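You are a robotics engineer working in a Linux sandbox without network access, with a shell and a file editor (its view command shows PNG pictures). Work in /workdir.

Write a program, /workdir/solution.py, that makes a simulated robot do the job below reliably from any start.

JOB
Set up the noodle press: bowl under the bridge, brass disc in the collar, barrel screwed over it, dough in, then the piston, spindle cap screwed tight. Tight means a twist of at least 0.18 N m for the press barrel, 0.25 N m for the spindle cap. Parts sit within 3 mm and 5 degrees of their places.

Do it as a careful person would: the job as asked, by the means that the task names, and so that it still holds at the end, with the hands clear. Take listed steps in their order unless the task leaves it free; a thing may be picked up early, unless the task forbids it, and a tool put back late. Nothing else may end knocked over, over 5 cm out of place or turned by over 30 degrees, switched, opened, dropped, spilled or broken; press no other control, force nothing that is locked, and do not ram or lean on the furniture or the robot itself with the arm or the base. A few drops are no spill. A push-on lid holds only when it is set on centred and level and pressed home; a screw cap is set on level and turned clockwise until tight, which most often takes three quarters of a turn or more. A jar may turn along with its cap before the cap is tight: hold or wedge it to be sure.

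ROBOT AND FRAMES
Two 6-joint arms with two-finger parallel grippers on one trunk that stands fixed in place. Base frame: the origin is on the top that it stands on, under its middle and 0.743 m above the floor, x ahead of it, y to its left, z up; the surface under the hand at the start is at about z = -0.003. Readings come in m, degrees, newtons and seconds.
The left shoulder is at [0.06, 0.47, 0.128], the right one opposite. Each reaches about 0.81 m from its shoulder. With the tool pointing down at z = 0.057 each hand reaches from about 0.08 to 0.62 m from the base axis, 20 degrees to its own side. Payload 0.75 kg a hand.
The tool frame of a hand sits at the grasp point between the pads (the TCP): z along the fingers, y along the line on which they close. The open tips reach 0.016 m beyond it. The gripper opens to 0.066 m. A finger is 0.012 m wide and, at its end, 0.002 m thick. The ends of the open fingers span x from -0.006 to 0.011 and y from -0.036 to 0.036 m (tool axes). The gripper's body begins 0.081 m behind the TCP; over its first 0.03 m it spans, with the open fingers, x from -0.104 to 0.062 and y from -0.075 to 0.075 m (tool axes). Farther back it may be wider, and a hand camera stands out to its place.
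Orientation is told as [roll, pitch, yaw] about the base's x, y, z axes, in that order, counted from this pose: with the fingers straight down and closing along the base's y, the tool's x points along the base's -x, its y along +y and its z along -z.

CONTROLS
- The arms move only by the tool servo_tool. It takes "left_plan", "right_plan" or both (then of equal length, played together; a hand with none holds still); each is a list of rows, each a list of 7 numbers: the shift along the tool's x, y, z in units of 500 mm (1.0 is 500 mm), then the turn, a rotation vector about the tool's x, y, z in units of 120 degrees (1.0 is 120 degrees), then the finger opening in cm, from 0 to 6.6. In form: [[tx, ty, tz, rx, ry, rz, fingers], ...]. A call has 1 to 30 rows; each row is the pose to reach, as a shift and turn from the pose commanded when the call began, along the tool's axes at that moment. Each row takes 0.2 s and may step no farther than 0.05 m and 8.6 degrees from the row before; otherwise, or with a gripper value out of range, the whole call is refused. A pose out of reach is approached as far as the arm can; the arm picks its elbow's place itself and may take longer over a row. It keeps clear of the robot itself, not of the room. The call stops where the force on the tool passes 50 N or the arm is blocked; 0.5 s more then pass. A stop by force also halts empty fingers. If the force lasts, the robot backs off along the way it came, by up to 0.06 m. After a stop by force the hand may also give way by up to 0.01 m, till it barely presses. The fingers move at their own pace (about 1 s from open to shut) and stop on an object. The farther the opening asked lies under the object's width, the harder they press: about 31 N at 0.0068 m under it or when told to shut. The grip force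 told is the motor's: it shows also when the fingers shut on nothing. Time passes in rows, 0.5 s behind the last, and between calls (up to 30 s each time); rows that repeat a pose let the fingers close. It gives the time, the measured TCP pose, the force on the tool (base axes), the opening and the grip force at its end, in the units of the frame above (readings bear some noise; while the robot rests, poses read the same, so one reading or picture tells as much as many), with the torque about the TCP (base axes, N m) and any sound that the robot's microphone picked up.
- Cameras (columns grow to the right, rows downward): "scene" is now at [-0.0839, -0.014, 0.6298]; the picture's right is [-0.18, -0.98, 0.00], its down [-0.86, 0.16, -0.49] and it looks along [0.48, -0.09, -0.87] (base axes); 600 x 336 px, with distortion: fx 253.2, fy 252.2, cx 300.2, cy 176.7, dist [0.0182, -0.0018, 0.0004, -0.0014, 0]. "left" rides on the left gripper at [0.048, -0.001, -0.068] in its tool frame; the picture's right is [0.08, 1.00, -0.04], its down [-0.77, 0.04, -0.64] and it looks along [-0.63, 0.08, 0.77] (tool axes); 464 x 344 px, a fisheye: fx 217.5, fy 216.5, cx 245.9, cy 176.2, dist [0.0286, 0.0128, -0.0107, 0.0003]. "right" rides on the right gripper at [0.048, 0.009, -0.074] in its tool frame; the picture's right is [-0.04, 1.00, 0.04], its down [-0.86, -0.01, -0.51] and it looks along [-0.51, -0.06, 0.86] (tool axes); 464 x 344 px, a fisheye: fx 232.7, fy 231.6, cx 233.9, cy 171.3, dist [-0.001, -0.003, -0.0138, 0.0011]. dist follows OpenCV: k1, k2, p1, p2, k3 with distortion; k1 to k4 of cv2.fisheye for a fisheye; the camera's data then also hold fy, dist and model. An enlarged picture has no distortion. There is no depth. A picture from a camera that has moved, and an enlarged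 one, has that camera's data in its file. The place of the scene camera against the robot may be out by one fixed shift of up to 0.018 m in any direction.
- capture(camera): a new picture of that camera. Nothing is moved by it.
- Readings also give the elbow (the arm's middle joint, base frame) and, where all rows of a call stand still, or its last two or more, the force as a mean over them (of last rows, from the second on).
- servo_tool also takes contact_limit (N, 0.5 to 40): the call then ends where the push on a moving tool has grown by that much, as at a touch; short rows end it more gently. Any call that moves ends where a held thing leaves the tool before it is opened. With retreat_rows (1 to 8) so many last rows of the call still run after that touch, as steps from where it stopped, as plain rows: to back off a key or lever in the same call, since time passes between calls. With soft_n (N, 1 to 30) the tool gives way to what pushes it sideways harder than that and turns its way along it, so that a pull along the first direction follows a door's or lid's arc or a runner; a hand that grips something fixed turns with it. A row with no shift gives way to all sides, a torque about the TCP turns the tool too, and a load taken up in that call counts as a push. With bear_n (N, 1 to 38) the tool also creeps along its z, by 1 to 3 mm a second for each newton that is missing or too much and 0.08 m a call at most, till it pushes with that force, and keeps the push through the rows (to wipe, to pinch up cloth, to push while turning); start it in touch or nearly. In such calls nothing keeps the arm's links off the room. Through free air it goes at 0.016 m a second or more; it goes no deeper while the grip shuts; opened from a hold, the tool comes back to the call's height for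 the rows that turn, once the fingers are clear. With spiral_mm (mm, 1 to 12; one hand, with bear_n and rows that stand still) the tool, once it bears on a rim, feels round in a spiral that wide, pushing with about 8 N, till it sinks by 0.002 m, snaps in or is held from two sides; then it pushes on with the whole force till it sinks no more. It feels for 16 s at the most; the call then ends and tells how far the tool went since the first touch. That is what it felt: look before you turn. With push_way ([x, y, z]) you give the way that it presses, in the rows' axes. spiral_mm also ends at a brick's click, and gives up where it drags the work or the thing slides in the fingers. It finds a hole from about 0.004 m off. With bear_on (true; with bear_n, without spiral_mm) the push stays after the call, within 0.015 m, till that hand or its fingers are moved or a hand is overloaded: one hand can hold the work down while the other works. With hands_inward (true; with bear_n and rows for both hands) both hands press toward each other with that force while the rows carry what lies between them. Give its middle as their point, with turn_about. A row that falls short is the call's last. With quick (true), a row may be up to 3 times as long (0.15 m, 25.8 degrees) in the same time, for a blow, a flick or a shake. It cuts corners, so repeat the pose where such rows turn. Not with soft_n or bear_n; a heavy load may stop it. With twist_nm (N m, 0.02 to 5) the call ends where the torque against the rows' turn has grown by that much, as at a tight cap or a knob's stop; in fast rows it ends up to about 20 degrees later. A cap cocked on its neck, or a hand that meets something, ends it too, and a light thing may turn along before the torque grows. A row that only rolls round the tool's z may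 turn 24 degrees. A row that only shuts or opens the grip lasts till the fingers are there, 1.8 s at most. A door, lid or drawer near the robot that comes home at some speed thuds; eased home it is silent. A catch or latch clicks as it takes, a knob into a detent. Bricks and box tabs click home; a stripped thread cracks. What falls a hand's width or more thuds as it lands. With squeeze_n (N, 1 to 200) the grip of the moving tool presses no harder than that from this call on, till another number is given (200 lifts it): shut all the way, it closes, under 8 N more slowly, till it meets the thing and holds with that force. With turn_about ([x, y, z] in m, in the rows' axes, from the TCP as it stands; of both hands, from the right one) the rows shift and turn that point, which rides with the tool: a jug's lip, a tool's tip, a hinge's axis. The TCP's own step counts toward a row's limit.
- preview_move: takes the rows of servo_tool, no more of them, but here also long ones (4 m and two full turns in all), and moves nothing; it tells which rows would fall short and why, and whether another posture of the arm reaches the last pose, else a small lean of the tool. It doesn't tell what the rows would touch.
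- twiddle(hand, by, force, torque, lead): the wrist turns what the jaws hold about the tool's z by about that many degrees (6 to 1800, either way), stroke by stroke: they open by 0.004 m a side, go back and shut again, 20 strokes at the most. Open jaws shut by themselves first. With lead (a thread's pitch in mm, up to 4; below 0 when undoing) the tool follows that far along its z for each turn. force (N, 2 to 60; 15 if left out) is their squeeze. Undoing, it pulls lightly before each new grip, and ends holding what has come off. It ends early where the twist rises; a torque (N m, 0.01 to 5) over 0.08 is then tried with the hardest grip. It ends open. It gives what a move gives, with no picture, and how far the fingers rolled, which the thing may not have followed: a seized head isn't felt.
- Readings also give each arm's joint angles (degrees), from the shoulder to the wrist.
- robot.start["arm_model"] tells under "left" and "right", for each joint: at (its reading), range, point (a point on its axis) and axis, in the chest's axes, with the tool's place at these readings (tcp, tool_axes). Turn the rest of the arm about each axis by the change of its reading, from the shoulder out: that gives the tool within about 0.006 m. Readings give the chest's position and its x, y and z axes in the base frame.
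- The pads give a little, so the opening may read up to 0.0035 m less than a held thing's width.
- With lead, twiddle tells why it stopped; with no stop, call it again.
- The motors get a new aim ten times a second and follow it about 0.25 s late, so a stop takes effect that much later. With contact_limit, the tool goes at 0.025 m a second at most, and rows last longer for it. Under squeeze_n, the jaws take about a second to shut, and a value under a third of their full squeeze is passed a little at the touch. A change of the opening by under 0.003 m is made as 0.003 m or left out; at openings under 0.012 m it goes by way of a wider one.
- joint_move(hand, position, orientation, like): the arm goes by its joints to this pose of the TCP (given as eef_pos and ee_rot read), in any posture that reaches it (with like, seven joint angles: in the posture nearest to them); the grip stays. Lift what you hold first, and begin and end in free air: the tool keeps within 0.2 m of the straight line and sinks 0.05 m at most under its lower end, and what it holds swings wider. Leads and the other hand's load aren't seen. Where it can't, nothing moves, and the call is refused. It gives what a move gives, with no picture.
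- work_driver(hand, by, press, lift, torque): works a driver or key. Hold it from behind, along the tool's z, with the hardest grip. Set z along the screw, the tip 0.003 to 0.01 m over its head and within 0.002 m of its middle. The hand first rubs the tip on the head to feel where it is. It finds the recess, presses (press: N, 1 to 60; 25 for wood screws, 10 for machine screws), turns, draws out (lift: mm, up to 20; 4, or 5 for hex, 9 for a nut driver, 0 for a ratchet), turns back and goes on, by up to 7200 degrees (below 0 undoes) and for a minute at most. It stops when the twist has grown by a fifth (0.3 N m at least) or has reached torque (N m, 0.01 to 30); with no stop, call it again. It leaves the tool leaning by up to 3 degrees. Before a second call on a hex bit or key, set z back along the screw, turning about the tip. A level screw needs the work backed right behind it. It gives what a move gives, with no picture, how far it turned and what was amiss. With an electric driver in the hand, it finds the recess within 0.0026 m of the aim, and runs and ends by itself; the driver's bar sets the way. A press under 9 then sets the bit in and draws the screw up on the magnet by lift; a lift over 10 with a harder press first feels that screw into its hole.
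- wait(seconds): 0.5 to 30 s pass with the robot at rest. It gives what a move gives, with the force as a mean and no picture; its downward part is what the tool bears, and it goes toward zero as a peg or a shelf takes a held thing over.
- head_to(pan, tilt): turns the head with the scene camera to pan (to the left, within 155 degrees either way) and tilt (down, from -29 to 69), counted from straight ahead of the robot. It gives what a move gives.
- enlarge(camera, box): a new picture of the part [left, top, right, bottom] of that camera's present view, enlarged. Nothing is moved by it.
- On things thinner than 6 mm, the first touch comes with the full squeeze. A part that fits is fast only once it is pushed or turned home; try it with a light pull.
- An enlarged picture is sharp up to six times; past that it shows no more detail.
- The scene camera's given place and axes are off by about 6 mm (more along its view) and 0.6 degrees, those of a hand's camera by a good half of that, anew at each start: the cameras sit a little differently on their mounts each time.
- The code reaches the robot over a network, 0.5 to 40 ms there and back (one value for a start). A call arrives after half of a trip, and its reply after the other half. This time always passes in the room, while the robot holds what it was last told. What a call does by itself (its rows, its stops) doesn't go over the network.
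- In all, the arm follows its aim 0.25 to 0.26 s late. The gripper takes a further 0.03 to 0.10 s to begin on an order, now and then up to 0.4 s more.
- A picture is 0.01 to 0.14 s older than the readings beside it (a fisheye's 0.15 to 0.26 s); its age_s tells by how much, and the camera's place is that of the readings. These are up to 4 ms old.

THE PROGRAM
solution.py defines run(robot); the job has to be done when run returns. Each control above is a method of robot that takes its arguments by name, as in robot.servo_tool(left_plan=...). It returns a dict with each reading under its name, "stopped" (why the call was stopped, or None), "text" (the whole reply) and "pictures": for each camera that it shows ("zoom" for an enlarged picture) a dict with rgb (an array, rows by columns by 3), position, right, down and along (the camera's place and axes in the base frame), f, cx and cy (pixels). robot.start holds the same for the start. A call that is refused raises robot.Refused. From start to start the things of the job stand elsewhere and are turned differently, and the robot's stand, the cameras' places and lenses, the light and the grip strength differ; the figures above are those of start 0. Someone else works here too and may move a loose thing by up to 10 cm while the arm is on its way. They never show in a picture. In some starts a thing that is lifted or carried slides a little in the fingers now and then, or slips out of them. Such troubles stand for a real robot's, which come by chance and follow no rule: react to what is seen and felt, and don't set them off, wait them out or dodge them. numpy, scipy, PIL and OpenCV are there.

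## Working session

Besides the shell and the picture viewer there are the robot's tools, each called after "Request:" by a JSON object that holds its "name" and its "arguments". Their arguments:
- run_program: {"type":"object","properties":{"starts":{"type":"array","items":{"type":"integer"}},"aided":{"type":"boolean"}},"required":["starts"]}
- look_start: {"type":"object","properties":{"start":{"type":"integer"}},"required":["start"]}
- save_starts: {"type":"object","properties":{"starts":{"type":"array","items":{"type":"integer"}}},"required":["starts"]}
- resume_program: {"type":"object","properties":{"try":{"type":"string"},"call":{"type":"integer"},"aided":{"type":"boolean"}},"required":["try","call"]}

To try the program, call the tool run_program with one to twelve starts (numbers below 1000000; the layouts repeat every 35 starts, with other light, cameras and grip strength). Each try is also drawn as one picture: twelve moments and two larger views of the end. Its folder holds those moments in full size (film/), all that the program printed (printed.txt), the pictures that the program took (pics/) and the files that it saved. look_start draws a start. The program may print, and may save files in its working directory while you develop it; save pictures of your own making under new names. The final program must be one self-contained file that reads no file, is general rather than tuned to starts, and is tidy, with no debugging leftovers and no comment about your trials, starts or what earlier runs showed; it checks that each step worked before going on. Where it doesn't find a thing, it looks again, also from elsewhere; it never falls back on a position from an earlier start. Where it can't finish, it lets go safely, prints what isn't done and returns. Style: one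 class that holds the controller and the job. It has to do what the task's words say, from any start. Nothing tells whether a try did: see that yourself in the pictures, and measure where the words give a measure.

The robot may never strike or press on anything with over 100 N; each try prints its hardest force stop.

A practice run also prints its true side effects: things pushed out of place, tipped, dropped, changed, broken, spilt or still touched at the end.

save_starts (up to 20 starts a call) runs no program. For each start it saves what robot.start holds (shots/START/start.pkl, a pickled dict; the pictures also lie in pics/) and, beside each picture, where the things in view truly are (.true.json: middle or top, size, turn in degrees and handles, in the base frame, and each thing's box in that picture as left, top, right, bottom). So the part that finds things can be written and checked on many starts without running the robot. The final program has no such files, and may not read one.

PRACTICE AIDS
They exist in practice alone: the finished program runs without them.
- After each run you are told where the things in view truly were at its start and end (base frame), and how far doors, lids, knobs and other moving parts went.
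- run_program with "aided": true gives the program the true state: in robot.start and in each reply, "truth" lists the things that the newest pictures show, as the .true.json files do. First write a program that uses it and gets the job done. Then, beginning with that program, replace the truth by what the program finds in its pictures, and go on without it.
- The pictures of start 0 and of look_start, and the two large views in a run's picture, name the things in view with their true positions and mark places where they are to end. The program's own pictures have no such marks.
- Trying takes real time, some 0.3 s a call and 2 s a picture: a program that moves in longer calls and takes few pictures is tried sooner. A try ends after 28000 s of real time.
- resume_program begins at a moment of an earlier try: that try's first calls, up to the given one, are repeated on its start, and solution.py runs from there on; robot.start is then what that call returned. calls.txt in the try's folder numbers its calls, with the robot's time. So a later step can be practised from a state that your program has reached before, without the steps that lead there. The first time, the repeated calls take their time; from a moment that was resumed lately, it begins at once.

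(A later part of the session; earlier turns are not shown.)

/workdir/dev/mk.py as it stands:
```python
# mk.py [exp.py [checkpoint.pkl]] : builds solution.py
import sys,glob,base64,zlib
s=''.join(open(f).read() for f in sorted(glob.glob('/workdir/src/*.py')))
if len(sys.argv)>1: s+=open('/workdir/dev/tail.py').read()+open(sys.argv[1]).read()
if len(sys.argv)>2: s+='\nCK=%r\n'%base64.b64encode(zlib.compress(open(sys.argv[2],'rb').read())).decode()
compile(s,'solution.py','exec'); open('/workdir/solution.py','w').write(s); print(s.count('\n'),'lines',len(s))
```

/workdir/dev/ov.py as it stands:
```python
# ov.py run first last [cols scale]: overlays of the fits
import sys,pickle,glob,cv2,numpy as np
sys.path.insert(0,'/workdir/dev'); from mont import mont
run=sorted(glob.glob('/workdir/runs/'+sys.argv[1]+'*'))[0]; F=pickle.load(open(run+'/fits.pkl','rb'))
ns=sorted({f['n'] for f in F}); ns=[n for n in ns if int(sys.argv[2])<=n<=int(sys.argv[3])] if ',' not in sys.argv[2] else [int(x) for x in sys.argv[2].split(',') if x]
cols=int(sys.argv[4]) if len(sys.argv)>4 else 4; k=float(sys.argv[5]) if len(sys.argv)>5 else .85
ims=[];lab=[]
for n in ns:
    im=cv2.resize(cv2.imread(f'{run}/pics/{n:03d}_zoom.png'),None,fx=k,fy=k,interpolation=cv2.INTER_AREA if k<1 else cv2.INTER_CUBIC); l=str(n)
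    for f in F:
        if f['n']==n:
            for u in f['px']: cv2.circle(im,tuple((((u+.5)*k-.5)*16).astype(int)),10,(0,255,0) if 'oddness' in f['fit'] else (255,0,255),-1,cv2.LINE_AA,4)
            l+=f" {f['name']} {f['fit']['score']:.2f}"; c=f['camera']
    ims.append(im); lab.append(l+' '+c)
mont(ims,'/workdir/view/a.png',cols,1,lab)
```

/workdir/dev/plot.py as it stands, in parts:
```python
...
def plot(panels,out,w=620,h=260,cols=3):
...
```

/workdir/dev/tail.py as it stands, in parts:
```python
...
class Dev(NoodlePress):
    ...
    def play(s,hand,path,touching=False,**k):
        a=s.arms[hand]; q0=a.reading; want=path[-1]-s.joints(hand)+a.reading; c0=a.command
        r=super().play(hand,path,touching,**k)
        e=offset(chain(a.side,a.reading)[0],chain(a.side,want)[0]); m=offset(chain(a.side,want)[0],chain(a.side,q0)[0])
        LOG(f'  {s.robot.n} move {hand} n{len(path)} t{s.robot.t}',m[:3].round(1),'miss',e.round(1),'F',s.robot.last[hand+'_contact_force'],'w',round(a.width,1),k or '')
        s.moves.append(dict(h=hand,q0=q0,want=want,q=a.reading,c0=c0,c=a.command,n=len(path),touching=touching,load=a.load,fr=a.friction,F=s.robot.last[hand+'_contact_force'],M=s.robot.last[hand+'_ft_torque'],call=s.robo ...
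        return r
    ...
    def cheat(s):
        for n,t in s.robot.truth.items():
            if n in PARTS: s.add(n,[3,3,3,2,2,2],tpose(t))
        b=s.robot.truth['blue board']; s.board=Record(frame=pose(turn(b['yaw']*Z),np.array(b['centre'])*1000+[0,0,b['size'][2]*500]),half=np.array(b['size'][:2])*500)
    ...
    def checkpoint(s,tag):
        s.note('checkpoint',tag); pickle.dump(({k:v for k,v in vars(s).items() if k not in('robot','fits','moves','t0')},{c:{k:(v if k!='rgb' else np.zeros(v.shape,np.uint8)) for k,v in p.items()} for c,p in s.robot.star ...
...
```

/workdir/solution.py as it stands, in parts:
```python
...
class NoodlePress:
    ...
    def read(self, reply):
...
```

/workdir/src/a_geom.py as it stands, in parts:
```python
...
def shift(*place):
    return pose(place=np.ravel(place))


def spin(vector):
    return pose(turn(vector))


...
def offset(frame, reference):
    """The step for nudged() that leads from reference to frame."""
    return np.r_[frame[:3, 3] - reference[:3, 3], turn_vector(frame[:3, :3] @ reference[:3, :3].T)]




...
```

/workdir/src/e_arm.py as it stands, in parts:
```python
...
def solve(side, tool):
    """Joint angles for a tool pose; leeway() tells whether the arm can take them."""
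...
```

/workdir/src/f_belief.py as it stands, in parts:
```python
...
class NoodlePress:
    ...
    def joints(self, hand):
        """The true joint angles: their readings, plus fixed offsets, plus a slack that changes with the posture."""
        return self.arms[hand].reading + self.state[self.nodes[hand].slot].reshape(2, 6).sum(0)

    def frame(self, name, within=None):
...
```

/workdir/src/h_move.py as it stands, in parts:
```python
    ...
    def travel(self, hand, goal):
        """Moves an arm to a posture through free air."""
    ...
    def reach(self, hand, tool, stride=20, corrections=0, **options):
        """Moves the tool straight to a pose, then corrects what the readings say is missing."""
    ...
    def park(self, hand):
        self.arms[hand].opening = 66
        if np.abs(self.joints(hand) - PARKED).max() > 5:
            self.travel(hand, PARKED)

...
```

```bash
cd /workdir; cut -c1-170 runs/011_start0/log.txt | sed 's/  */ /g' | head -120
```

```text
 1 move left n4 t1.6 [-16. -14.9 -4.9] miss [-0.5 -0.1 0. -0.1 -0.1 -0.1] F [-5.7, 8.0, -6.1] w 66.1 
 2 move left n4 t3.1 [31.7 30.9 10. ] miss [ 2. -0.7 -2.8 0.4 0.6 0. ] F [7.1, -8.6, 5.3] w 66.1 
 3 move left n4 t4.6 [-33.2 -30.1 -7.2] miss [ 0.3 0.4 -0.1 0.1 -0. 0.1] F [-4.9, 6.3, -4.6] w 66.1 
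== 3 t4.6 real3 cpu1 left [0.05 0.94 0.73 0.3 0.45 0.05]
 4 move right n4 t6.2 [-15.8 15.3 -4.3] miss [-1.2 0.1 -0.8 -0.1 0. 0.2] F [-6.3, -7.9, -4.7] w 66.1 
 5 move right n4 t7.7 [ 32. -31.5 9.6] miss [ 0.9 0.3 -3.8 -0.2 0.5 -0.2] F [6.7, 8.6, 4.1] w 66.1 
 6 move right n4 t9.2 [-31.7 31.1 -5. ] miss [-1.8 0.1 -1.7 -0.2 -0.2 0.3] F [-5.2, -6.6, -4.4] w 66.1 
== 6 t9.2 real5 cpu1 right [0.05 0.81 0.55 0.35 0.29 0.15]
 7 move left n14 t12.8 [ 25.9 329.8 -9.6] miss [-1.3 2.3 -1.3 -0.9 -0.2 -0.1] F [6.6, -1.0, 3.6] w 66.1 
 8 move right n14 t16.3 [ 30.9 -324.8 42.9] miss [-1.9 -2.6 -0.3 0.7 -0.1 -0.3] F [6.1, 0.8, 5.0] w 66.1 
 9 move left n13 t19.8 [ -89.8 -337.3 -42.9] miss [ 0.9 -1.4 -8.2 1. 0.6 0.2] F [0.1, -0.3, 2.2] w 66.1 
 10 look left stand sc 0.67 sh 1.00 odd 4 d [ 5.9 -11.4 16.7 0.8 -0.5 1.6] err [ 0.07 -1. -1.08] tilt 0.1/0 0.31s
 11 move left n26 t26.1 [ -48. -186. -86.2] miss [ 1.6 -1. 1.8 0.6 -1.1 -0.2] F [-4.8, 13.6, -3.2] w 66.1 
 12 look left stand sc 0.77 sh 0.83 odd 3 d [-1.1 3. -8.6 1.3 0.7 -0.4] err [ 0.39 -1.74 -1.1 ] tilt 0.4/0 0.26s
 13 move left n20 t31.2 [-119.2 185.1 77.3] miss [ 1. 4.7 2. -1.3 -0.4 0.1] F [-1.3, -5.4, 0.6] w 66.1 
 14 look left stand sc 0.66 sh 1.00 odd 8 d [ 2.6 5. -2.6 -0.3 -0.6 0.2] err [ 0.3 -2.79 -0.63] tilt 0.3/0 0.33s
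 16 move left n41 t41.3 [254. 336.6 56.1] miss [-0.4 1.7 -1.9 -1. 0.2 -0.1] F [-4.9, 0.2, -5.0] w 66.1 
== 16 t41.3 real25 cpu2 left 0.9609729611826241 [-0.49 0.03 -0.35 1.61 0.16 0.09 -0. 0. -0. -0. -0. 0. ] [ 1.46 1.22 0.73 -0.22 0.02 -0.02] [1.29 1.22
 17 move right n11 t44.5 [ 19.7 257.3 -44.7] miss [ 1.9 2.1 -1.7 -0.3 0.7 0.2] F [-8.3, -3.7, -1.8] w 66.1 
 18 look right stand sc 0.69 sh 1.00 odd 6 d [17.2 12.1 4.6 -1.5 -0.4 4.5] err [ 0.24 -2.86 0.19] tilt 0.4/0 0.30s
 19 move right n18 t49.3 [-226.8 10.9 -54.1] miss [ 1.8 -2.2 0.8 0.5 -1.3 -0.2] F [-0.2, 5.3, 2.8] w 66.1 
 20 look right stand sc 0.70 sh 1.00 odd 3 d [ 4.5 8.3 3.3 -1.3 0.3 0.5] err [-0.94 -2.48 -0.99] tilt 0.3/0 0.28s
 21 move right n26 t55.6 [69.6 19.1 22.5] miss [-3.3 2.3 -4.9 -0.6 0.7 0.2] F [-3.2, -4.0, -2.6] w 66.1 
 22 look right stand sc 0.77 sh 1.00 odd 1 d [ 2. 0.7 1.2 -0.2 0. 0.1] err [-0.96 -2.8 -1.1 ] tilt 0.4/0 0.29s
 23 move right n16 t59.9 [ 142.2 -282.2 84.6] miss [-0.1 -1.8 1.1 0.7 -0. -0.2] F [0.7, 0.8, -4.3] w 66.1 
== 23 t59.9 real38 cpu3 right 0.961329602859522 [ 0.22 -0.1 0.53 -1.62 0.43 -4.32 0. -0. -0. 0. 0. -0. ] [ 0.48 -1.16 0.63 0.24 0.23 -0.08] [0.86 0.84
== 23 t59.9 real38 cpu3 checkpoint bowl
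== 23 t59.9 real39 cpu4 bowl 0.2259538421764435 right
 24 move right n14 t64.3 [-249.1 194.3 -160.7] miss [ 4.3 -2.6 -3.7 -1. -1. 0.1] F [-0.2, 1.9, 3.5] w 66.1 
 25 look right bowl sc 0.70 sh 0.92 odd 1 d [ 0.6 -3.2 -0.8 -0.1 -0.1 0.1] err [-1.18 -1.82 -0.91] tilt 0.3/0 0.23s
 26 move right n2 t65.7 [ 1.3 -3.1 -21.2] miss [-0.8 1.3 1. 0.3 -0.1 0.1] F [-0.8, 0.1, 2.1] w 16.7 
 27 move right n1 t66.6 [ 0.9 -1.2 -1. ] miss [-1.3 -0.5 -0.9 -0.3 0.5 0.1] F [0.3, 1.5, 3.2] w 16.7 
 28 look right bowl sc 0.67 sh 0.78 odd 1 d [ 0.5 -0.3 -0.6 0.1 0.1 0.1] err [-1.52 -1.88 -0.86] tilt 0.2/0 0.07s
 29 move right n4 t68.3 [ 9.8 -3.3 -27.6] miss [ 0.7 0.9 0.1 -0.3 -0.2 0.2] F [-0.4, 0.2, 4.4] w 16.7 
 30 move right n1 t69.2 [-0.7 -0.9 -0. ] miss [-1.3 0.4 1.9 1. 0.3 -0.6] F [-0.2, 5.1, -1.1] w 16.7 
 31 move right n1 t70.2 [ 1.3 -0.4 -1.9] miss [ 2. -0.7 -1.4 -0.8 -0.4 0.5] F [0.1, -5.4, -1.4] w 16.7 
 32 grip right 0.0 -> 3.4 31.0
 33 move right n5 t73.4 [-0.4 -0. 40.1] miss [-2.5 -1.1 1.7 0.8 -0. -0.6] F [0.7, -0.6, -6.0] w 3.4 
 34 look right bowl sc 0.70 sh 0.58 odd 1 d [-2. -1.1 -1.5 -0. -2.1 1.1] err [-2.32 -1.19 -0.13] tilt 1.9/2 0.21s
 35 move right n11 t76.9 [ 29.4 186.5 5.1] miss [ 2.1 0.6 -6.2 -0.9 -0.1 0.3] F [-0.1, -7.4, -1.0] w 3.4 
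 36 move left n17 t81.3 [ -12. -445.4 -163. ] miss [ 6.1 0.1 -6.5 1.2 -0.3 0.4] F [-7.4, 5.5, 1.2] w 66.1 
 37 look left stand sc 0.56 sh 0.85 odd 6 d [-0.9 2. -1.5 -0.3 0.5 0.2] err [-0.26 -2.39 0.09] tilt 0.1/0 0.29s
 37 look left bowl sc 0.68 sh 0.88 odd 7 d [ 1.6 1.8 -1.5 -0.4 -1. -0.4] err [ 0.71 -1.39 -0.09] tilt 1.9/1 0.28s
 38 look right stand sc 0.72 sh 0.42 odd 11 d [-2.8 1.5 0.6 -0.1 -0.1 -0.3] err [-0.19 -2.29 -0.04] tilt 0.1/0 0.06s
 38 look right bowl sc 0.63 sh 0.59 odd 5 d [ 0.4 0. -0.4 -0.7 -0.3 0.3] err [-1.06 -2.46 -0.58] tilt 1.7/1 0.07s
 39 move right n3 t83.4 [ -2.3 -0.9 -11.8] miss [ 0.3 -0.4 0.4 0. 0.1 -0.2] F [0.7, 7.6, -1.9] w 3.4 
 40 look left stand sc 0.56 sh 0.80 odd 14 d [ 0.9 -0.6 -0.4 0. 0.6 0.3] err [-0.06 -2.33 0.06] tilt 0.2/0 0.07s
 40 look left bowl sc 0.68 sh 0.87 odd 4 d [ 0.8 1.1 -1.7 -0.4 0.1 -0.2] err [-0.09 -1.07 -0.41] tilt 0.2/1 0.07s
 41 look right stand sc 0.78 sh 0.35 odd 5 d [-0.7 0.6 0.3 0.1 0.2 -0. ] err [-0.17 -2.22 0.09] tilt 0.2/0 0.06s
 41 look right bowl sc 0.60 sh 0.58 odd 6 d [ 0.2 0. -0.3 -0.8 -0.3 0.3] err [-1.02 -1.72 -0.77] tilt 0.3/1 0.07s
 42 move right n2 t84.9 [-0.3 -0. -7.2] miss [-0.5 0. -0.7 -0. -0. -0.1] F [0.3, 1.6, 2.6] w 3.4 
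 43 move right n1 t85.8 [ 0.5 -0. 0.7] miss [-1.9 -2.3 -0.9 -0.7 0.4 0.2] F [0.3, 5.5, -4.5] w 3.4 
 44 move right n1 t86.8 [1.9 2.3 0.9] miss [ 1.5 2.4 2.4 0.6 -0.6 0.1] F [0.0, 0.8, -5.0] w 3.4 
 45 look left stand sc 0.55 sh 0.79 odd 5 d [ 0.2 -0.4 0. 0. 0.4 0.2] err [-0.07 -2.26 0.14] tilt 0.2/0 0.07s
 45 look left bowl sc 0.67 sh 0.85 odd 2 d [ 0.5 0.9 -1.2 -0.3 -0. -0.1] err [ 0.14 -1.93 0.31] tilt 0.8/2 0.08s
 46 look right stand sc 0.76 sh 0.37 odd 5 d [-0.7 0.3 0.2 0.2 0.2 -0. ] err [-0.16 -2.18 0.19] tilt 0.2/0 0.06s
 46 look right bowl sc 0.60 sh 0.58 odd 5 d [ 0.3 0.1 -0.3 -0.8 -0.3 0.2] err [-0.7 -2.48 0.03] tilt 1.0/2 0.07s
 47 move right n1 t88.1 [-1.3 -2.8 -3.2] miss [-2.1 2.1 1.9 0.5 0.4 -0.2] F [0.2, 7.8, -2.8] w 3.4 
 48 move right n1 t89.0 [ 2.1 -2.1 -1.9] miss [ 0.8 0.3 -0.3 -0.3 -0.3 0.9] F [-0.6, 1.3, 3.0] w 3.4 
 49 move right n1 t89.9 [-0.8 -0.3 0.3] miss [-1.4 -0.5 -0.6 0.1 0.4 -0.3] F [0.1, 7.8, -2.4] w 3.4 
 50 look left stand sc 0.58 sh 0.76 odd 3 d [-0. -0.4 0.3 0. 0.3 0.1] err [-0.09 -2.21 0.21] tilt 0.2/0 0.07s
 50 look left bowl sc 0.65 sh 0.82 odd 8 d [ 0.5 1.9 -1.4 -0.1 -0.1 0. ] err [ 0.16 -1.76 -0.27] tilt 0.4/1 0.08s
 51 move right n4 t91.7 [ 0.6 0.1 -9.2] miss [ 1.9 -0.7 1.7 0.1 -0.4 -0.2] F [-1.4, 2.1, 6.2] w 3.4 
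 52 look left stand sc 0.59 sh 0.67 odd 3 d [-0.2 -0.4 0.5 0. 0.2 0.1] err [-0.13 -2.28 0.22] tilt 0.2/0 0.06s
 52 look left bowl sc 0.63 sh 0.79 odd 5 d [-0.1 1.3 -0.9 -0.3 -0.2 0.4] err [ 0.35 -1.93 0.29] tilt 0.5/1 0.07s
 53 grip right 10.9 -> 11.4 0.1
 54 move right n6 t95.1 [-17.7 -0.1 52.3] miss [ 1.8 -1.7 1.4 0.4 -0.1 -0.5] F [0.9, -0.3, -5.2] w 11.4 
 55 look left stand sc 0.59 sh 0.68 odd 2 d [ 0.1 -0.3 0.3 0. 0.2 0.1] err [-0.14 -2.36 0.23] tilt 0.2/0 0.06s
 55 look left bowl sc 0.63 sh 0.84 odd 1 d [ 0.4 0.3 -0.2 -0. -1.2 -0.7] err [ 1.17 -1.3 0.13] tilt 1.0/0 0.25s
 56 look right stand sc 0.75 sh 0.33 odd 3 d [-1.9 0.8 0.3 -0. -0.1 -0.2] err [-0.16 -2.24 0.4 ] tilt 0.2/0 0.06s
 56 look right bowl sc 0.63 sh 0.80 odd 15 d [ 1.8 -1.1 -0.5 -0.8 -0.3 0.1] err [-0.44 -2.54 -0.5 ] tilt 0.9/0 0.07s
== 56 t95.1 real82 cpu7 checkpoint bridge
== 56 t95.1 real82 cpu8 bridge 1.6237149004432996 right
 57 move left n17 t99.9 [ 5.8 445.2 170.6] miss [-5. 3.7 -0.3 -1. -0.2 -0.1] F [5.9, -1.0, 1.9] w 66.1 
 58 move right n11 t102.9 [271.3 -84.4 -32.8] miss [ 0.1 3. -3.8 0.2 0.9 0.1] F [-6.1, -5.2, 0.0] w 65.7 
 59 look right bridge sc 0.75 sh 0.92 odd 1 d [ 0. -3.4 -2.5 0.1 0.5 0.4] err [-1.49 -2.76 0.3 ] tilt 0.5/0 0.28s
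 60 move right n2 t104.3 [ -1.7 -6.4 -21.2] miss [-1.6 -0.3 -0. -0.3 0. 0.2] F [0.9, 1.0, 2.6] w 65.7 
 61 move right n1 t105.3 [1.6 0.3 0. ] miss [-0.4 2. 0.8 0.3 0. 0.1] F [-6.7, -5.5, 0.1] w 65.7 
 62 look right bridge sc 0.75 sh 0.93 odd 3 d [ 0.9 1.1 0.2 -0.2 -0. 0.2] err [-1.62 -2.05 0.38] tilt 0.7/0 0.07s
 63 move right n4 t106.9 [ 0.2 -0.7 -30.5] miss [-1. -0.3 -0.8 0.1 0. -0.1] F [0.6, 1.0, 2.5] w 65.7 
 64 move right n1 t107.8 [1. 0.2 0.8] miss [ 1.2 -0.4 0.8 -0.3 -0.2 0.4] F [-6.1, -5.4, -0.3] w 65.7 
 65 move right n1 t108.8 [-1.2 0.4 -0.8] miss [-1.1 0.5 -0.1 0.2 0.3 -0.3] F [6.9, 6.9, -1.3] w 65.7 
 66 grip right 0.0 -> 53.6 30.6
 67 move right n5 t112.1 [-0.3 0.1 40.1] miss [-0.1 -1.9 -2.4 -0.5 0.2 0.2] F [-0.1, 0.5, -6.2] w 53.6 
 68 look right bridge sc 0.69 sh 0.88 odd 1 d [ 0.8 -1.2 -0.7 0. -0.6 -0. ] err [-1.13 -3.69 0.06] tilt 0.4/1 0.28s
 69 move right n11 t115.4 [-201.1 91.4 81.6] miss [ 0.8 -3.6 -4.5 -0.9 -1. -0.2] F [-0.7, -1.8, -0.8] w 53.6 
 70 move left n17 t119.8 [ -4. -449.2 -91.2] miss [ 6.7 -2.2 -7.6 0.9 -0.1 0.4] F [-8.7, 7.5, -0.1] w 66.1 
 71 look left stand sc 0.74 sh 0.47 odd 6 d [-0.2 -0.6 0.6 0.1 -0.8 -0.5] err [-0.27 -2.12 0. ] tilt 0.2/0 0.23s
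 71 look left bridge sc 0.67 sh 0.92 odd 1 d [ 0.4 0.6 -1.3 -0.2 -0.3 0.4] err [-0.06 -1.6 0.77] tilt 1.6/1 0.08s
 72 look right stand sc 0.90 sh 0.06 odd 2 d [ 0.5 1.6 0.7 -0.4 0. 0.1] err [-0.48 -2.22 -0.11] tilt 0.2/0 0.05s
 72 look right bridge sc 0.70 sh 0.87 odd 1 d [-0.1 -0.1 -0.2 0.1 0.5 0.1] err [-0.53 -2.18 0.5 ] tilt 1.5/1 0.08s
 73 move right n3 t121.7 [ -0.5 3.7 -14.8] miss [-1.4 3.5 1.5 0.5 0.1 0.1] F [0.6, 2.2, 1.5] w 53.6 
 74 move right n1 t122.6 [ 1.4 -3.5 -1.5] miss [ 0.8 -1.4 0.5 -0.4 -0.4 0.1] F [2.3, 8.9, -1.8] w 53.6 
 75 move right n1 t123.5 [-0.8 1.4 -0.5] miss [-1. 0.6 -0.4 0.5 0.4 -0.2] F [-0.4, 0.8, 1.7] w 53.6 
 76 look left stand sc 0.71 sh 0.47 odd 7 d [-0.2 -0.7 -0.5 0. -0.4 -0.5] err [-0.53 -2.22 -0.18] tilt 0.2/0 0.06s
 76 look left bridge sc 0.67 sh 0.93 odd 2 d [ 0.5 0.7 -1. -0.1 -0.1 0.2] err [-0.17 -2.32 0.13] tilt 0.7/1 0.08s
 77 look right stand sc 0.98 sh 0.05 odd 6 d [-1.6 -0.2 0.3 -0. -0.2 -0.2] err [-0.5 -2.26 -0.08] tilt 0.2/0 0.05s
 77 look right bridge sc 0.71 sh 0.87 odd 3 d [ 0.4 -0.1 -0.3 0.1 0.6 0.4] err [-0.34 -1.98 0.38] tilt 0.8/1 0.08s
 78 move right n2 t125.0 [ 0.9 -1.3 -6.5] miss [ 1.8 -1.2 -0.9 -0.2 -0.3 0.2] F [0.4, 1.3, 1.4] w 53.6 
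 79 move right n1 t126.0 [-1.8 1.2 0.9] miss [ 0.5 2. 0.3 0.3 0.2 -0.2] F [-1.4, -4.9, -2.3] w 53.6 
 80 move right n1 t126.9 [-0.5 -2. -0.3] miss [ 1.5 -1.2 -1. -0.3 -0.3 0.1] F [3.7, 9.5, -0.9] w 53.6 
 81 look left stand sc 0.71 sh 0.44 odd 3 d [-0.6 -0.2 -0.1 -0. -0.5 -0.4] err [-0.47 -2.23 -0.08] tilt 0.2/0 0.06s
 81 look left bridge sc 0.66 sh 0.93 odd 2 d [ 0.7 0.6 -0.4 -0.1 0.1 0.2] err [ 0.63 -1.53 0.67] tilt 0.4/0 0.08s
 82 look right stand sc 0.91 sh 0.05 odd 2 d [-0.6 -0.1 0.2 -0. -0. -0.2] err [-0.46 -2.23 -0.01] tilt 0.2/0 0.05s
 82 look right bridge sc 0.70 sh 0.87 odd 2 d [ 0.4 -0.1 -0.3 0.1 0.6 0.5] err [ 0.53 -1.34 0.8 ] tilt 0.3/0 0.08s
 83 move right n1 t128.2 [-1.8 1. 0.2] miss [-0.3 -0.8 -0.2 0. 0.2 -0.2] F [3.7, 8.4, -1.6] w 53.6 
 84 move right n1 t129.1 [0.3 0.8 0.2] miss [ 0. -1.3 -0.6 -0.3 -0. 0.1] F [-3.3, -7.8, -3.6] w 53.6 
 85 move right n1 t130.0 [-0. 1.3 0.6] miss [ 0. 1. -0.2 0.1 0.1 0.1] F [-2.0, -7.3, -2.3] w 53.6 
 86 look left stand sc 0.71 sh 0.44 odd 3 d [-0.8 -0.1 -0.1 -0. -0.6 -0.4] err [-0.44 -2.19 -0.02] tilt 0.2/0 0.06s
 86 look left bridge sc 0.67 sh 0.95 odd 1 d [-0.3 0.3 0.2 -0.2 -0.1 0.2] err [ 0.79 -1.55 -0.13] tilt 0.2/0 0.08s
 87 move right n10 t133.0 [ 0. -0.6 -28.1] miss [ 0.7 0.5 2.2 0.4 0.1 -0.3] F [2.5, 4.3, 2.3] w 53.6 
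 88 look left stand sc 0.70 sh 0.41 odd 1 d [-0.1 -0. -0.1 -0.1 -0.2 0.1] err [-0.42 -2.19 -0.04] tilt 0.2/0 0.06s
 88 look left bridge sc 0.61 sh 0.90 odd 1 d [ 0.1 0.7 -1.1 0. 0.2 0. ] err [ 0.48 -0.4 0.21] tilt 0.6/1 0.08s
 89 grip right 61.5 -> 61.6 0.1
 90 move right n6 t136.4 [ 0.8 -1.5 55.1] miss [-1.5 0.5 2.9 0.3 0. 0.2] F [-0.8, 0.7, -4.7] w 61.6 
 91 look left stand sc 0.73 sh 0.41 odd 0 d [-0.3 -0.1 -0. -0. -0. -0. ] err [-0.45 -2.22 0.02] tilt 0.1/0 0.06s
 91 look left bridge sc 0.64 sh 0.97 odd 0 d [ 0.2 0.5 -0.5 -0.3 -0.3 0.5] err [ 0.98 -0.95 1.26] tilt 0.3/0 0.29s
 92 look right stand sc 0.88 sh 0.26 odd 4 d [ 1. 1.8 0.8 -0.1 0.2 0.2] err [-0.48 -2.15 0.1 ] tilt 0.2/0 0.06s
 92 look right bridge sc 0.74 sh 0.93 odd 11 d [-0.4 -2.3 -0.9 0.4 0.4 0.2] err [-0.44 -2.35 0.44] tilt 0.1/0 0.07s
== 92 t136.4 real128 cpu11 checkpoint disc
```

View /workdir/runs/011_start0/film.png

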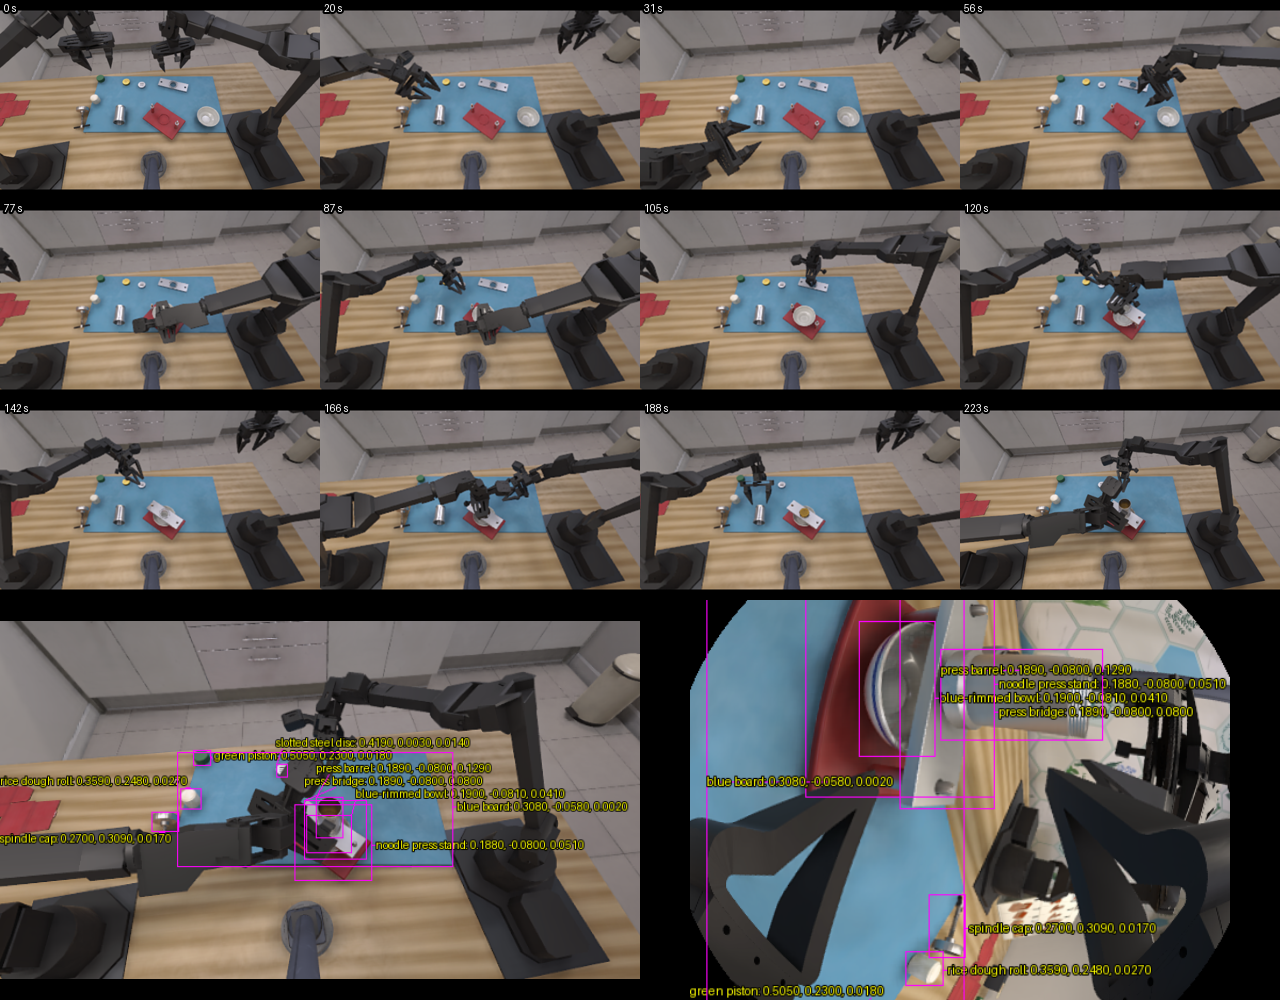

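```bash
cd /workdir; cut -c1-170 runs/011_start0/log.txt | sed 's/  */ /g' | tail -n +121 | grep -v " move " | cut -c1-130; python3 - <<'E'
import pickle,numpy as np
np.set_printoptions(suppress=True,precision=2,linewidth=200)
M=pickle.load(open('runs/011_start0/moves.pkl','rb'))
for m in M[:6]+[m for m in M if m['h']=='right' and 26<=m['call']<=51]:
    print(m['call'],m['n'],'want',m['want']-m['q0'],'dc',m['c']-m['c0'] if m['touching'] else '', 'miss',m['q']-m['want'])
E
```

```text
== 92 t136.4 real129 cpu11 disc 1.51811742115142 left
 95 look left disc sc 0.79 sh 1.00 odd 0 d [-0.3 2.1 0. -0.1 0.3 0.4] err [ 0.51 -0.74 1.11] tilt 0.4/0 0.17s
 98 look left disc sc 0.78 sh 1.00 odd 1 d [-0.6 0. -0.6 0. -0.1 -0.1] err [ 0.2 -0.79 1.16] tilt 0.3/0 0.05s
 102 grip left 0.0 -> 41.0 30.6
 104 look left disc sc 0.85 sh 0.85 odd 1 d [-1.1 0.4 1.2 -0.1 -0. -0.5] err [ 0.72 -1.25 1.36] tilt 0.7/1 0.17s
 107 look right bridge sc 0.61 sh 0.84 odd 5 d [ 1.4 -1.2 1.2 -0.5 1. 0.9] err [-0.52 -2.16 0.02] tilt 0.3/0 0.30s
 107 look right disc sc 0.78 sh 0.81 odd 1 d [-0.6 -0.4 0.1 -0. 0.4 0.1] err [ 0.03 -1.36 -0.79] tilt 1.2/1 0.21s
 108 look left bridge sc 0.68 sh 0.62 odd 1 d [ 0.1 0.1 -1. 0. -0.1 -0.4] err [-0.46 -2.18 -0.03] tilt 0.3/0 0.07s
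 108 look left disc sc 0.86 sh 0.84 odd 0 d [-0.1 -0.1 0.2 -0.1 0. 0. ] err [-0.08 -1.75 -0.73] tilt 1.2/1 0.06s
 112 look right bridge sc 0.63 sh 0.63 odd 5 d [ 0.1 -1.2 0.8 -0.5 0.6 0.5] err [-0.58 -2.07 -0.09] tilt 0.3/0 0.07s
 112 look right disc sc 0.81 sh 0.81 odd 1 d [ 0.5 -0. 0.2 -0. -0. -0.1] err [-0.65 -1.91 -0.3 ] tilt 0.2/0 0.07s
 113 look left bridge sc 0.66 sh 0.59 odd 2 d [-0.1 0.5 -0.6 0.1 -0.1 -0.3] err [-0.68 -2.09 0.02] tilt 0.3/0 0.07s
 113 look left disc sc 0.74 sh 0.85 odd 0 d [-0.1 -0.2 0.2 0.1 0. 0. ] err [-0.79 -1.95 -0.28] tilt 0.3/0 0.06s
 117 look right bridge sc 0.66 sh 0.57 odd 3 d [-0.1 -0.8 0.9 -0.6 0.5 0.4] err [-0.83 -2. 0.04] tilt 0.4/0 0.07s
 117 look right disc sc 0.80 sh 0.82 odd 1 d [-0.6 0.4 -0.4 0. -0.2 -0.1] err [-0.51 -1.29 -0.24] tilt 0.5/0 0.07s
 118 look left bridge sc 0.67 sh 0.57 odd 0 d [ 0.1 0.1 -0.2 0. -0.2 -0.2] err [-0.81 -2.02 0.07] tilt 0.4/0 0.07s
 118 look left disc sc 0.70 sh 0.84 odd 1 d [-0.3 -0.1 0. 0.2 0. -0. ] err [-0.67 -1.28 -0.23] tilt 0.5/0 0.06s
 122 look right bridge sc 0.66 sh 0.55 odd 2 d [ 0.2 -0.5 1.4 -0.3 0.4 0.4] err [-0.83 -1.99 0.03] tilt 0.4/0 0.07s
 122 look right disc sc 0.79 sh 0.82 odd 1 d [ 0. 0.6 0.1 -0.1 0. -0.1] err [-0.64 -1.83 0.12] tilt 0.7/1 0.06s
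 124 look right bridge sc 0.68 sh 0.52 odd 2 d [-0.1 -0.7 1.1 -0.5 0.5 0.4] err [-0.89 -0.93 -0.01] tilt 0.5/0 0.07s
 124 look right disc sc 0.89 sh 0.49 odd 2 d [-0. -0.6 -0.2 0.1 -0.2 -0. ] err [-0.61 -1.89 0.23] tilt 0.6/0 0.06s
 125 grip left 49.8 -> 49.8 0.1
 127 look right bridge sc 0.69 sh 0.57 odd 2 d [ 0.1 -0.2 1.1 -0.4 0.3 0.3] err [-0.88 -0.85 -0.01] tilt 0.5/0 0.07s
 127 look right disc sc 0.86 sh 0.71 odd 0 d [-0.2 -0.2 -0.3 0.2 -0.4 0.2] err [-0.91 -1.06 0.07] tilt 0.1/0 0.19s
 128 look left bridge sc 0.75 sh 0.66 odd 1 d [ 0.2 0.6 -0.2 -0.3 -0. -0. ] err [-0.85 -0.86 -0.06] tilt 0.5/0 0.07s
 128 look left disc sc 0.59 sh 0.88 odd 1 d [-0.2 0.2 -0.5 -0.1 -0.1 -0.1] err [-0.93 -0.98 -0.02] tilt 0.0/0 0.05s
== 128 t177.8 real170 cpu14 checkpoint barrel
== 128 t177.8 real170 cpu15 barrel 1.846310050167442 left
 131 look left barrel sc 0.64 sh 1.00 odd 0 d [-0.6 0.3 -0.9 -0.3 -0.1 -0.3] err [ 0.23 -0.31 0.95] tilt 92.7/93 0.22s
 134 look left barrel sc 0.67 sh 1.00 odd 0 d [-0.3 0.1 -0.1 0. -0. 0. ] err [ 0.23 -0.44 0.93] tilt 92.7/93 0.20s
 138 grip left 0.0 -> 47.9 30.6
 140 look left barrel sc 0.76 sh 0.94 odd 1 d [ 2.3 -0.7 0.5 0. -0.4 0.7] err [-0.05 -1.71 0.94] tilt 91.8/92 0.20s
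 143 look right bridge sc 0.74 sh 0.71 odd 2 d [0.8 0. 0.1 0.4 0.5 0.3] err [-0.76 -0.76 -0.11] tilt 0.5/0 0.07s
 143 look right barrel sc 0.84 sh 0.92 odd 1 d [-0.2 -0.2 -1.4 0. -0.5 -0.1] err [-0.07 -2.02 -0.99] tilt 1.2/1 0.21s
 144 look left bridge sc 0.77 sh 0.64 odd 3 d [ 0.3 0.7 0.2 -0.4 0. -0.2] err [-0.65 -0.7 -0.27] tilt 0.4/0 0.06s
 144 look left barrel sc 0.82 sh 0.94 odd 3 d [-0.1 0.3 -0.8 0.4 -0. -0.2] err [-0.36 -1.81 -1.33] tilt 1.3/1 0.06s
 148 look right bridge sc 0.72 sh 0.70 odd 3 d [ 0.3 -0.7 0.2 0.4 0.3 0.1] err [-0.66 -0.72 -0.31] tilt 0.4/0 0.07s
 148 look right barrel sc 0.84 sh 0.92 odd 1 d [ 0.4 -0.2 0.7 -0.2 0.3 -0. ] err [-1.08 -1.56 -1.29] tilt 0.6/0 0.06s
 149 look left bridge sc 0.77 sh 0.65 odd 2 d [-0.4 -0.2 -0.5 -0.2 0. -0.1] err [-0.63 -0.75 -0.34] tilt 0.4/0 0.07s
 149 look left barrel sc 0.77 sh 0.93 odd 5 d [ 0. -0.4 0.9 -0.2 -0. -0. ] err [-0.65 -1.8 -1.28] tilt 0.3/0 0.06s
 153 look right bridge sc 0.69 sh 0.68 odd 1 d [ 0.1 -0.2 0.1 0.3 0.2 0.1] err [-0.6 -0.71 -0.29] tilt 0.4/0 0.07s
 153 look right barrel sc 0.84 sh 0.92 odd 8 d [ 1.4 0.1 -1.7 0.1 -0.4 0.1] err [-0.67 -1.78 0.85] tilt 0.2/0 0.06s
 154 look left bridge sc 0.73 sh 0.58 odd 10 d [-0.1 1.3 0.6 -0.8 -0.2 -0.1] err [-0.53 -0.7 -0.35] tilt 0.4/0 0.06s
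 154 look left barrel sc 0.76 sh 0.92 odd 10 d [-0. -1.1 -0.1 0.3 -0. -0.1] err [-1.1 -1.39 0.15] tilt 0.2/0 0.06s
 158 look right bridge sc 0.70 sh 0.70 odd 1 d [-0.2 -0.2 0.3 0.1 0.1 0. ] err [-0.55 -0.68 -0.34] tilt 0.4/0 0.06s
 158 look right barrel sc 0.81 sh 0.92 odd 5 d [-1. -0.1 -0.2 0. 0.2 0.2] err [-1.13 -1.78 -0.84] tilt 0.7/1 0.06s
 160 look right bridge sc 0.72 sh 0.48 odd 17 d [ 0.2 0.6 -0.1 -0.2 1.5 -0.1] err [-1.67 -1.64 -1.34] tilt 0.4/3 0.06s
 160 look right barrel sc 0.78 sh 0.94 odd 57 d [ 1.5 0. 2.7 -0.9 2.7 0.8] err [-0.62 -1.08 -1.09] tilt 2.1/3 0.07s
 161 grip left 56.1 -> 55.9 0.1
 163 look right bridge sc 0.74 sh 0.48 odd 3 d [ 0.1 0.3 0.5 0.3 -0.2 -0.1] err [-1.62 -1.62 -0.35] tilt 0.4/0 0.06s
 163 look right barrel sc 0.80 sh 1.00 odd 1 d [ 0.1 -0.2 1. 0.3 -2.2 -0.1] err [-1.31 -1.39 -0.43] tilt 0.1/0 0.23s
 164 look left bridge sc 0.85 sh 0.47 odd 4 d [ 0.7 0.1 -0.3 -0.6 0.2 -0.2] err [-1.56 -1.65 -0.46] tilt 0.4/0 0.23s
 164 look left barrel sc 0.77 sh 1.00 odd 5 d [-0.4 -0.7 0.5 0.4 -0.3 0.2] err [-1.3 -1.66 -0.63] tilt 0.1/0 0.06s
== 164 t222.9 real219 cpu18 checkpoint screw
== 164 t222.9 real219 cpu18 end
1 4 want [ 2.  2. -2.  2.  2.  2.] dc [ 2.18  2.5  -2.35  2.18  2.18  2.12] miss [ 0.08 -0.16  0.24 -0.06 -0.2  -0.  ]
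2 4 want [-4.08 -3.84  3.76 -3.94 -3.8  -4.  ] dc [-4.36 -5.    4.7  -4.36 -4.36 -4.24] miss [-0.22  0.81 -0.66  0.18  0.5  -0.16]
3 4 want [ 4.22  3.19 -3.34  3.82  3.5   4.16] dc [ 4.36  5.   -4.7   4.36  4.36  4.24] miss [-0.03  0.04 -0.04 -0.09  0.1   0.08]
4 4 want [ 2.  2. -2.  2.  2.  2.] dc [ 2.18  2.5  -2.35  2.18  2.18  2.12] miss [ 0.15 -0.07  0.25 -0.02 -0.1  -0.03]
5 4 want [-4.15 -3.93  3.75 -3.98 -3.9  -3.97] dc [-4.36 -5.    4.7  -4.36 -4.36 -4.24] miss [-0.17  0.49  0.02  0.22 -0.02  0.06]
6 4 want [ 4.17  3.51 -4.02  3.78  4.02  3.94] dc [ 4.36  5.   -4.7   4.36  4.36  4.24] miss [ 0.31 -0.19  0.58 -0.24 -0.36  0.01]
26 2 want [-0.81  0.99  3.52 -0.03 -5.71  0.89] dc  miss [ 0.29 -0.12 -0.12 -0.12 -0.04  0.24]
27 1 want [-0.29  0.12  0.12  0.1   0.03 -0.24] dc  miss [-0.07  0.13  0.02  0.5  -0.04 -0.49]
29 4 want [-1.96  3.12  3.55 -1.89 -6.92  1.09] dc  miss [-0.01  0.36 -0.31 -0.2   0.24 -0.14]
30 1 want [ 0.01 -0.36  0.31  0.18 -0.25  0.14] dc  miss [ 0.02 -0.87  0.24  0.38 -0.29  0.45]
31 1 want [-0.02  0.87 -0.24 -0.38  0.29 -0.45] dc  miss [-0.13  0.58 -0.09 -0.48  0.21 -0.36]
33 5 want [ 0.   -5.55 -4.03  1.51  9.06 -3.45] dc  miss [ 0.57 -0.82  0.3   0.16  0.06  1.15]
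35 11 want [ -4.64  28.52 -35.45  -0.93  -0.8  -30.23] dc  miss [-0.21  1.06 -0.22 -0.21 -0.08 -0.42]
39 3 want [ 0.5  -0.23  2.92 -1.01 -4.13  1.91] dc  miss [-0.09 -0.09  0.02  0.11  0.05 -0.  ]
42 2 want [ 0.12  0.55  0.76 -0.43 -1.33  0.2 ] dc  miss [ 0.09  0.09  0.03 -0.03 -0.04  0.24]
43 1 want [-0.09 -0.09 -0.03  0.04  0.04 -0.24] dc  miss [ 0.07  0.01  0.1   0.54  0.46 -0.53]
44 1 want [-0.07 -0.01 -0.1  -0.53 -0.46  0.53] dc  miss [ 0.07 -0.13 -0.19 -0.68 -0.25  0.41]
47 1 want [-0.08  0.04  0.52  0.57 -0.15 -0.76] dc  miss [ 0.13 -0.09 -0.36  0.45  0.02  0.1 ]
48 1 want [-0.13  0.09  0.36 -0.44 -0.02 -0.11] dc  miss [ 0.02  0.11 -0.04 -0.32 -0.02 -0.74]
49 1 want [-0.02 -0.11  0.04  0.33  0.03  0.74] dc  miss [ 0.   -0.05  0.13  0.43 -0.1   0.12]
51 4 want [ 0.09  0.82  0.86 -0.72 -1.67  0.53] dc [ 0.17  2.39  1.03 -1.43 -1.79  0.53] miss [-0.11 -0.27  0.11 -0.39  0.11  0.29]
```

```bash
cd /workdir; tail -25 runs/010_start1/solution.py; cat dev/plot.py; python3 - <<'E'
exec(open('/workdir/dev/plot.py').read())
import pickle,numpy as np
m=pickle.load(open('runs/010_start1/moves.pkl','rb'))
qc=np.array([a['qc'] for a in m]); q=np.array([a['q'] for a in m]); print(len(m))
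c=np.median(qc,0)
plot([('joint %d'%j,[(qc-c)[:,j].clip(-2,2),(q-c)[:,j].clip(-2,2)]) for j in range(6)],'view/a.png')
E
```

```text
        return s.send(h,[q0+(q-q0)*k/n for k in range(1,n+1)]+[q]*hold)
    def snap(s,cam,box=None,tag=''):
        r=s.r.capture(camera=cam) if box is None else s.r.enlarge(camera=cam,box=[int(b) for b in box])
        p=r['pictures'][cam if box is None else 'zoom']
        s.log.append(dict(cam=cam,tag=tag,box=box,pic=p,truth=r.get('truth'),state={k:v for k,v in s.last.items() if k not in('pictures','truth','text')}))
        return p
    def shot(s,cam,c,rad,tag):
        p=s.snap(cam,tag='full'); u=fproj(p,c)[0]; hw=rad*p['f']/np.linalg.norm(c-p['position']*1000); H,W=p['rgb'].shape[:2]
        try: s.snap(cam,[max(0,u[0]-hw),max(0,u[1]-hw),min(W,u[0]+hw),min(H,u[1]+hw)],tag)
        except s.r.Refused as e: print(tag,e)
    def save(s): pickle.dump(s.log,open('log.pkl','wb')); pickle.dump(s.moves,open('moves.pkl','wb'))
def run(robot):
    d=Dev(robot); h='right'
    d.goq('left',np.array([5,-15,100,0,95,0.]))
    T=pose(down(0),[260,-60,180]); d.last=robot.joint_move(hand=h,position=[.26,-.06,.18],orientation=[0,0,0]); d.cmd[h]=T; d.qc[h]=ik(1,T)
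    print(offset(readpose(d.last,h),T))
    base=d.qc[h].copy(); u=np.array([1,1,-1,1,1,1])
    for s in [1]*16+[-1]*28: d.send(h,[d.qc[h]+.1*s*u])
    for s in [1]*8+[-1]*8: d.send(h,list(np.linspace(d.qc[h],d.qc[h]+.8*s*u,7)[1:]))
    rng=np.random.default_rng(0)
    for k in range(12):
        q=base+rng.normal(size=6)
        d.send(h,[q+np.array([.4,.7,-.7,.6,.4,.4])*a*(-1)**(i//2) for i,a in enumerate(np.repeat(np.linspace(1,.2,8),2))]+[q])
    for k in range(4): d.send(h,[d.qc[h]]*3)
    d.save()
import cv2,numpy as np
def plot(panels,out,w=620,h=260,cols=3):
    rows=(len(panels)+cols-1)//cols; M=np.full((rows*h,cols*w,3),255,np.uint8)
    for k,(title,series) in enumerate(panels):
        im=M[k//cols*h:k//cols*h+h,k%cols*w:k%cols*w+w]; lo=min(np.min(s) for s in series); hi=max(np.max(s) for s in series)+1e-9
        f=lambda y:(h-15-(np.asarray(y)-lo)/(hi-lo)*(h-35))
        st=10**np.floor(np.log10((hi-lo)/2)); st*=1 if (hi-lo)/st<9 else 2
        for y in np.arange(np.ceil(lo/st)*st,hi,st): cv2.line(im,(40,int(f(y))),(w,int(f(y))),(220,220,220)); cv2.putText(im,'%g'%round(y,4),(0,int(f(y))+4),0,.4,(0,0,0))
        for s,c in zip(series,[(200,0,0),(0,0,220),(0,150,0),(0,0,0),(200,0,200),(0,160,200)]):
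            p=np.c_[np.linspace(45,w-5,len(s)),f(s)].astype(np.int32); cv2.polylines(im,[p],False,c,1,cv2.LINE_AA)
            for q in p: cv2.circle(im,tuple(q),2,c,-1)
        cv2.putText(im,title,(50,14),0,.5,(0,0,0))
    cv2.imwrite(out,M)
77
```

View /workdir/view/a.png

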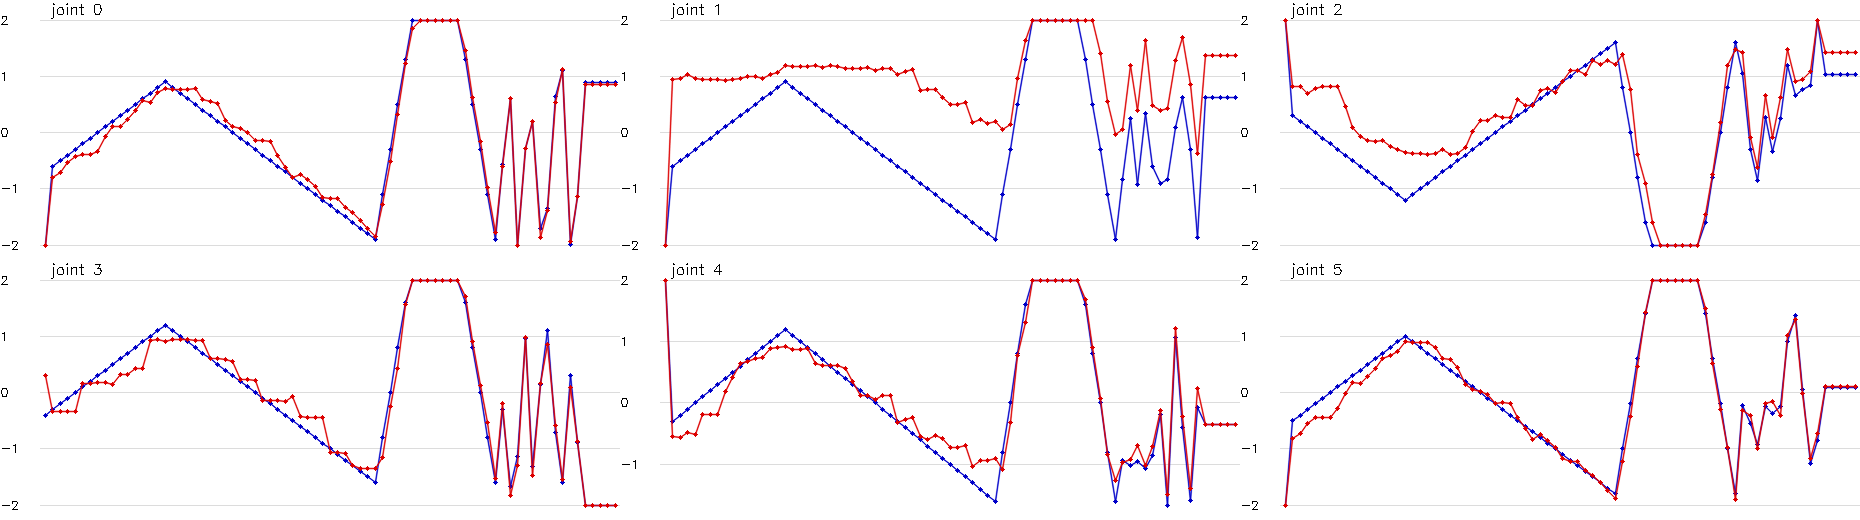

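```bash
cd /workdir
cat > dev/e2.py <<'E'
def main(s):
    s.cheat(); h='right'; a=s.arms[h]; s.park('left'); rng=np.random.default_rng(1); out={}
    T=shift(250,-40,190)@spin(60*Z)@spin(170*Y); q=solve(1,T); s.travel(h,q)
    way=np.array([1,1,1,1,-1,1.])
    P={'a':[.6,0],'b':[1,1,0],'c':[.8,.8,.55,.3,.1,0],'d':[.5,.5,.25,0],'e':[1.5,1.5,1,.5,0]}
    for k,p in P.items():
        E=[]
        for i in range(11):
            g=q+rng.normal(size=6)*.1; s.play(h,[g-way*x for x in p]); E.append(s.joints(h)-g)
        E=np.array(E[2:]); print(k,E.std(0),np.cumsum(E,0).std(0))
    D=[]
    for i in range(12):
        s.play(h,[q-way*x for x in P['d']]); s.play(h,[q-way*x for x in P['d']]); A=s.frame(h)
        d,st=((4,2),(4,5),(12,3),(12,7))[i//3]
        s.reach(h,shift(0,0,-d)@A,stride=st); print(d,st,offset(s.frame(h),shift(0,0,-d)@A),offset(A,T)[:3])
        D.append(a.reading-np.delete(s.robot.last[h+'_joint angles'],2))
    print(np.mean(D,0),np.std(D,0),solve(1,shift(0,0,-10)@T)-q)
E
python3 dev/mk.py dev/e2.py
```

```text
974 lines 50504
```

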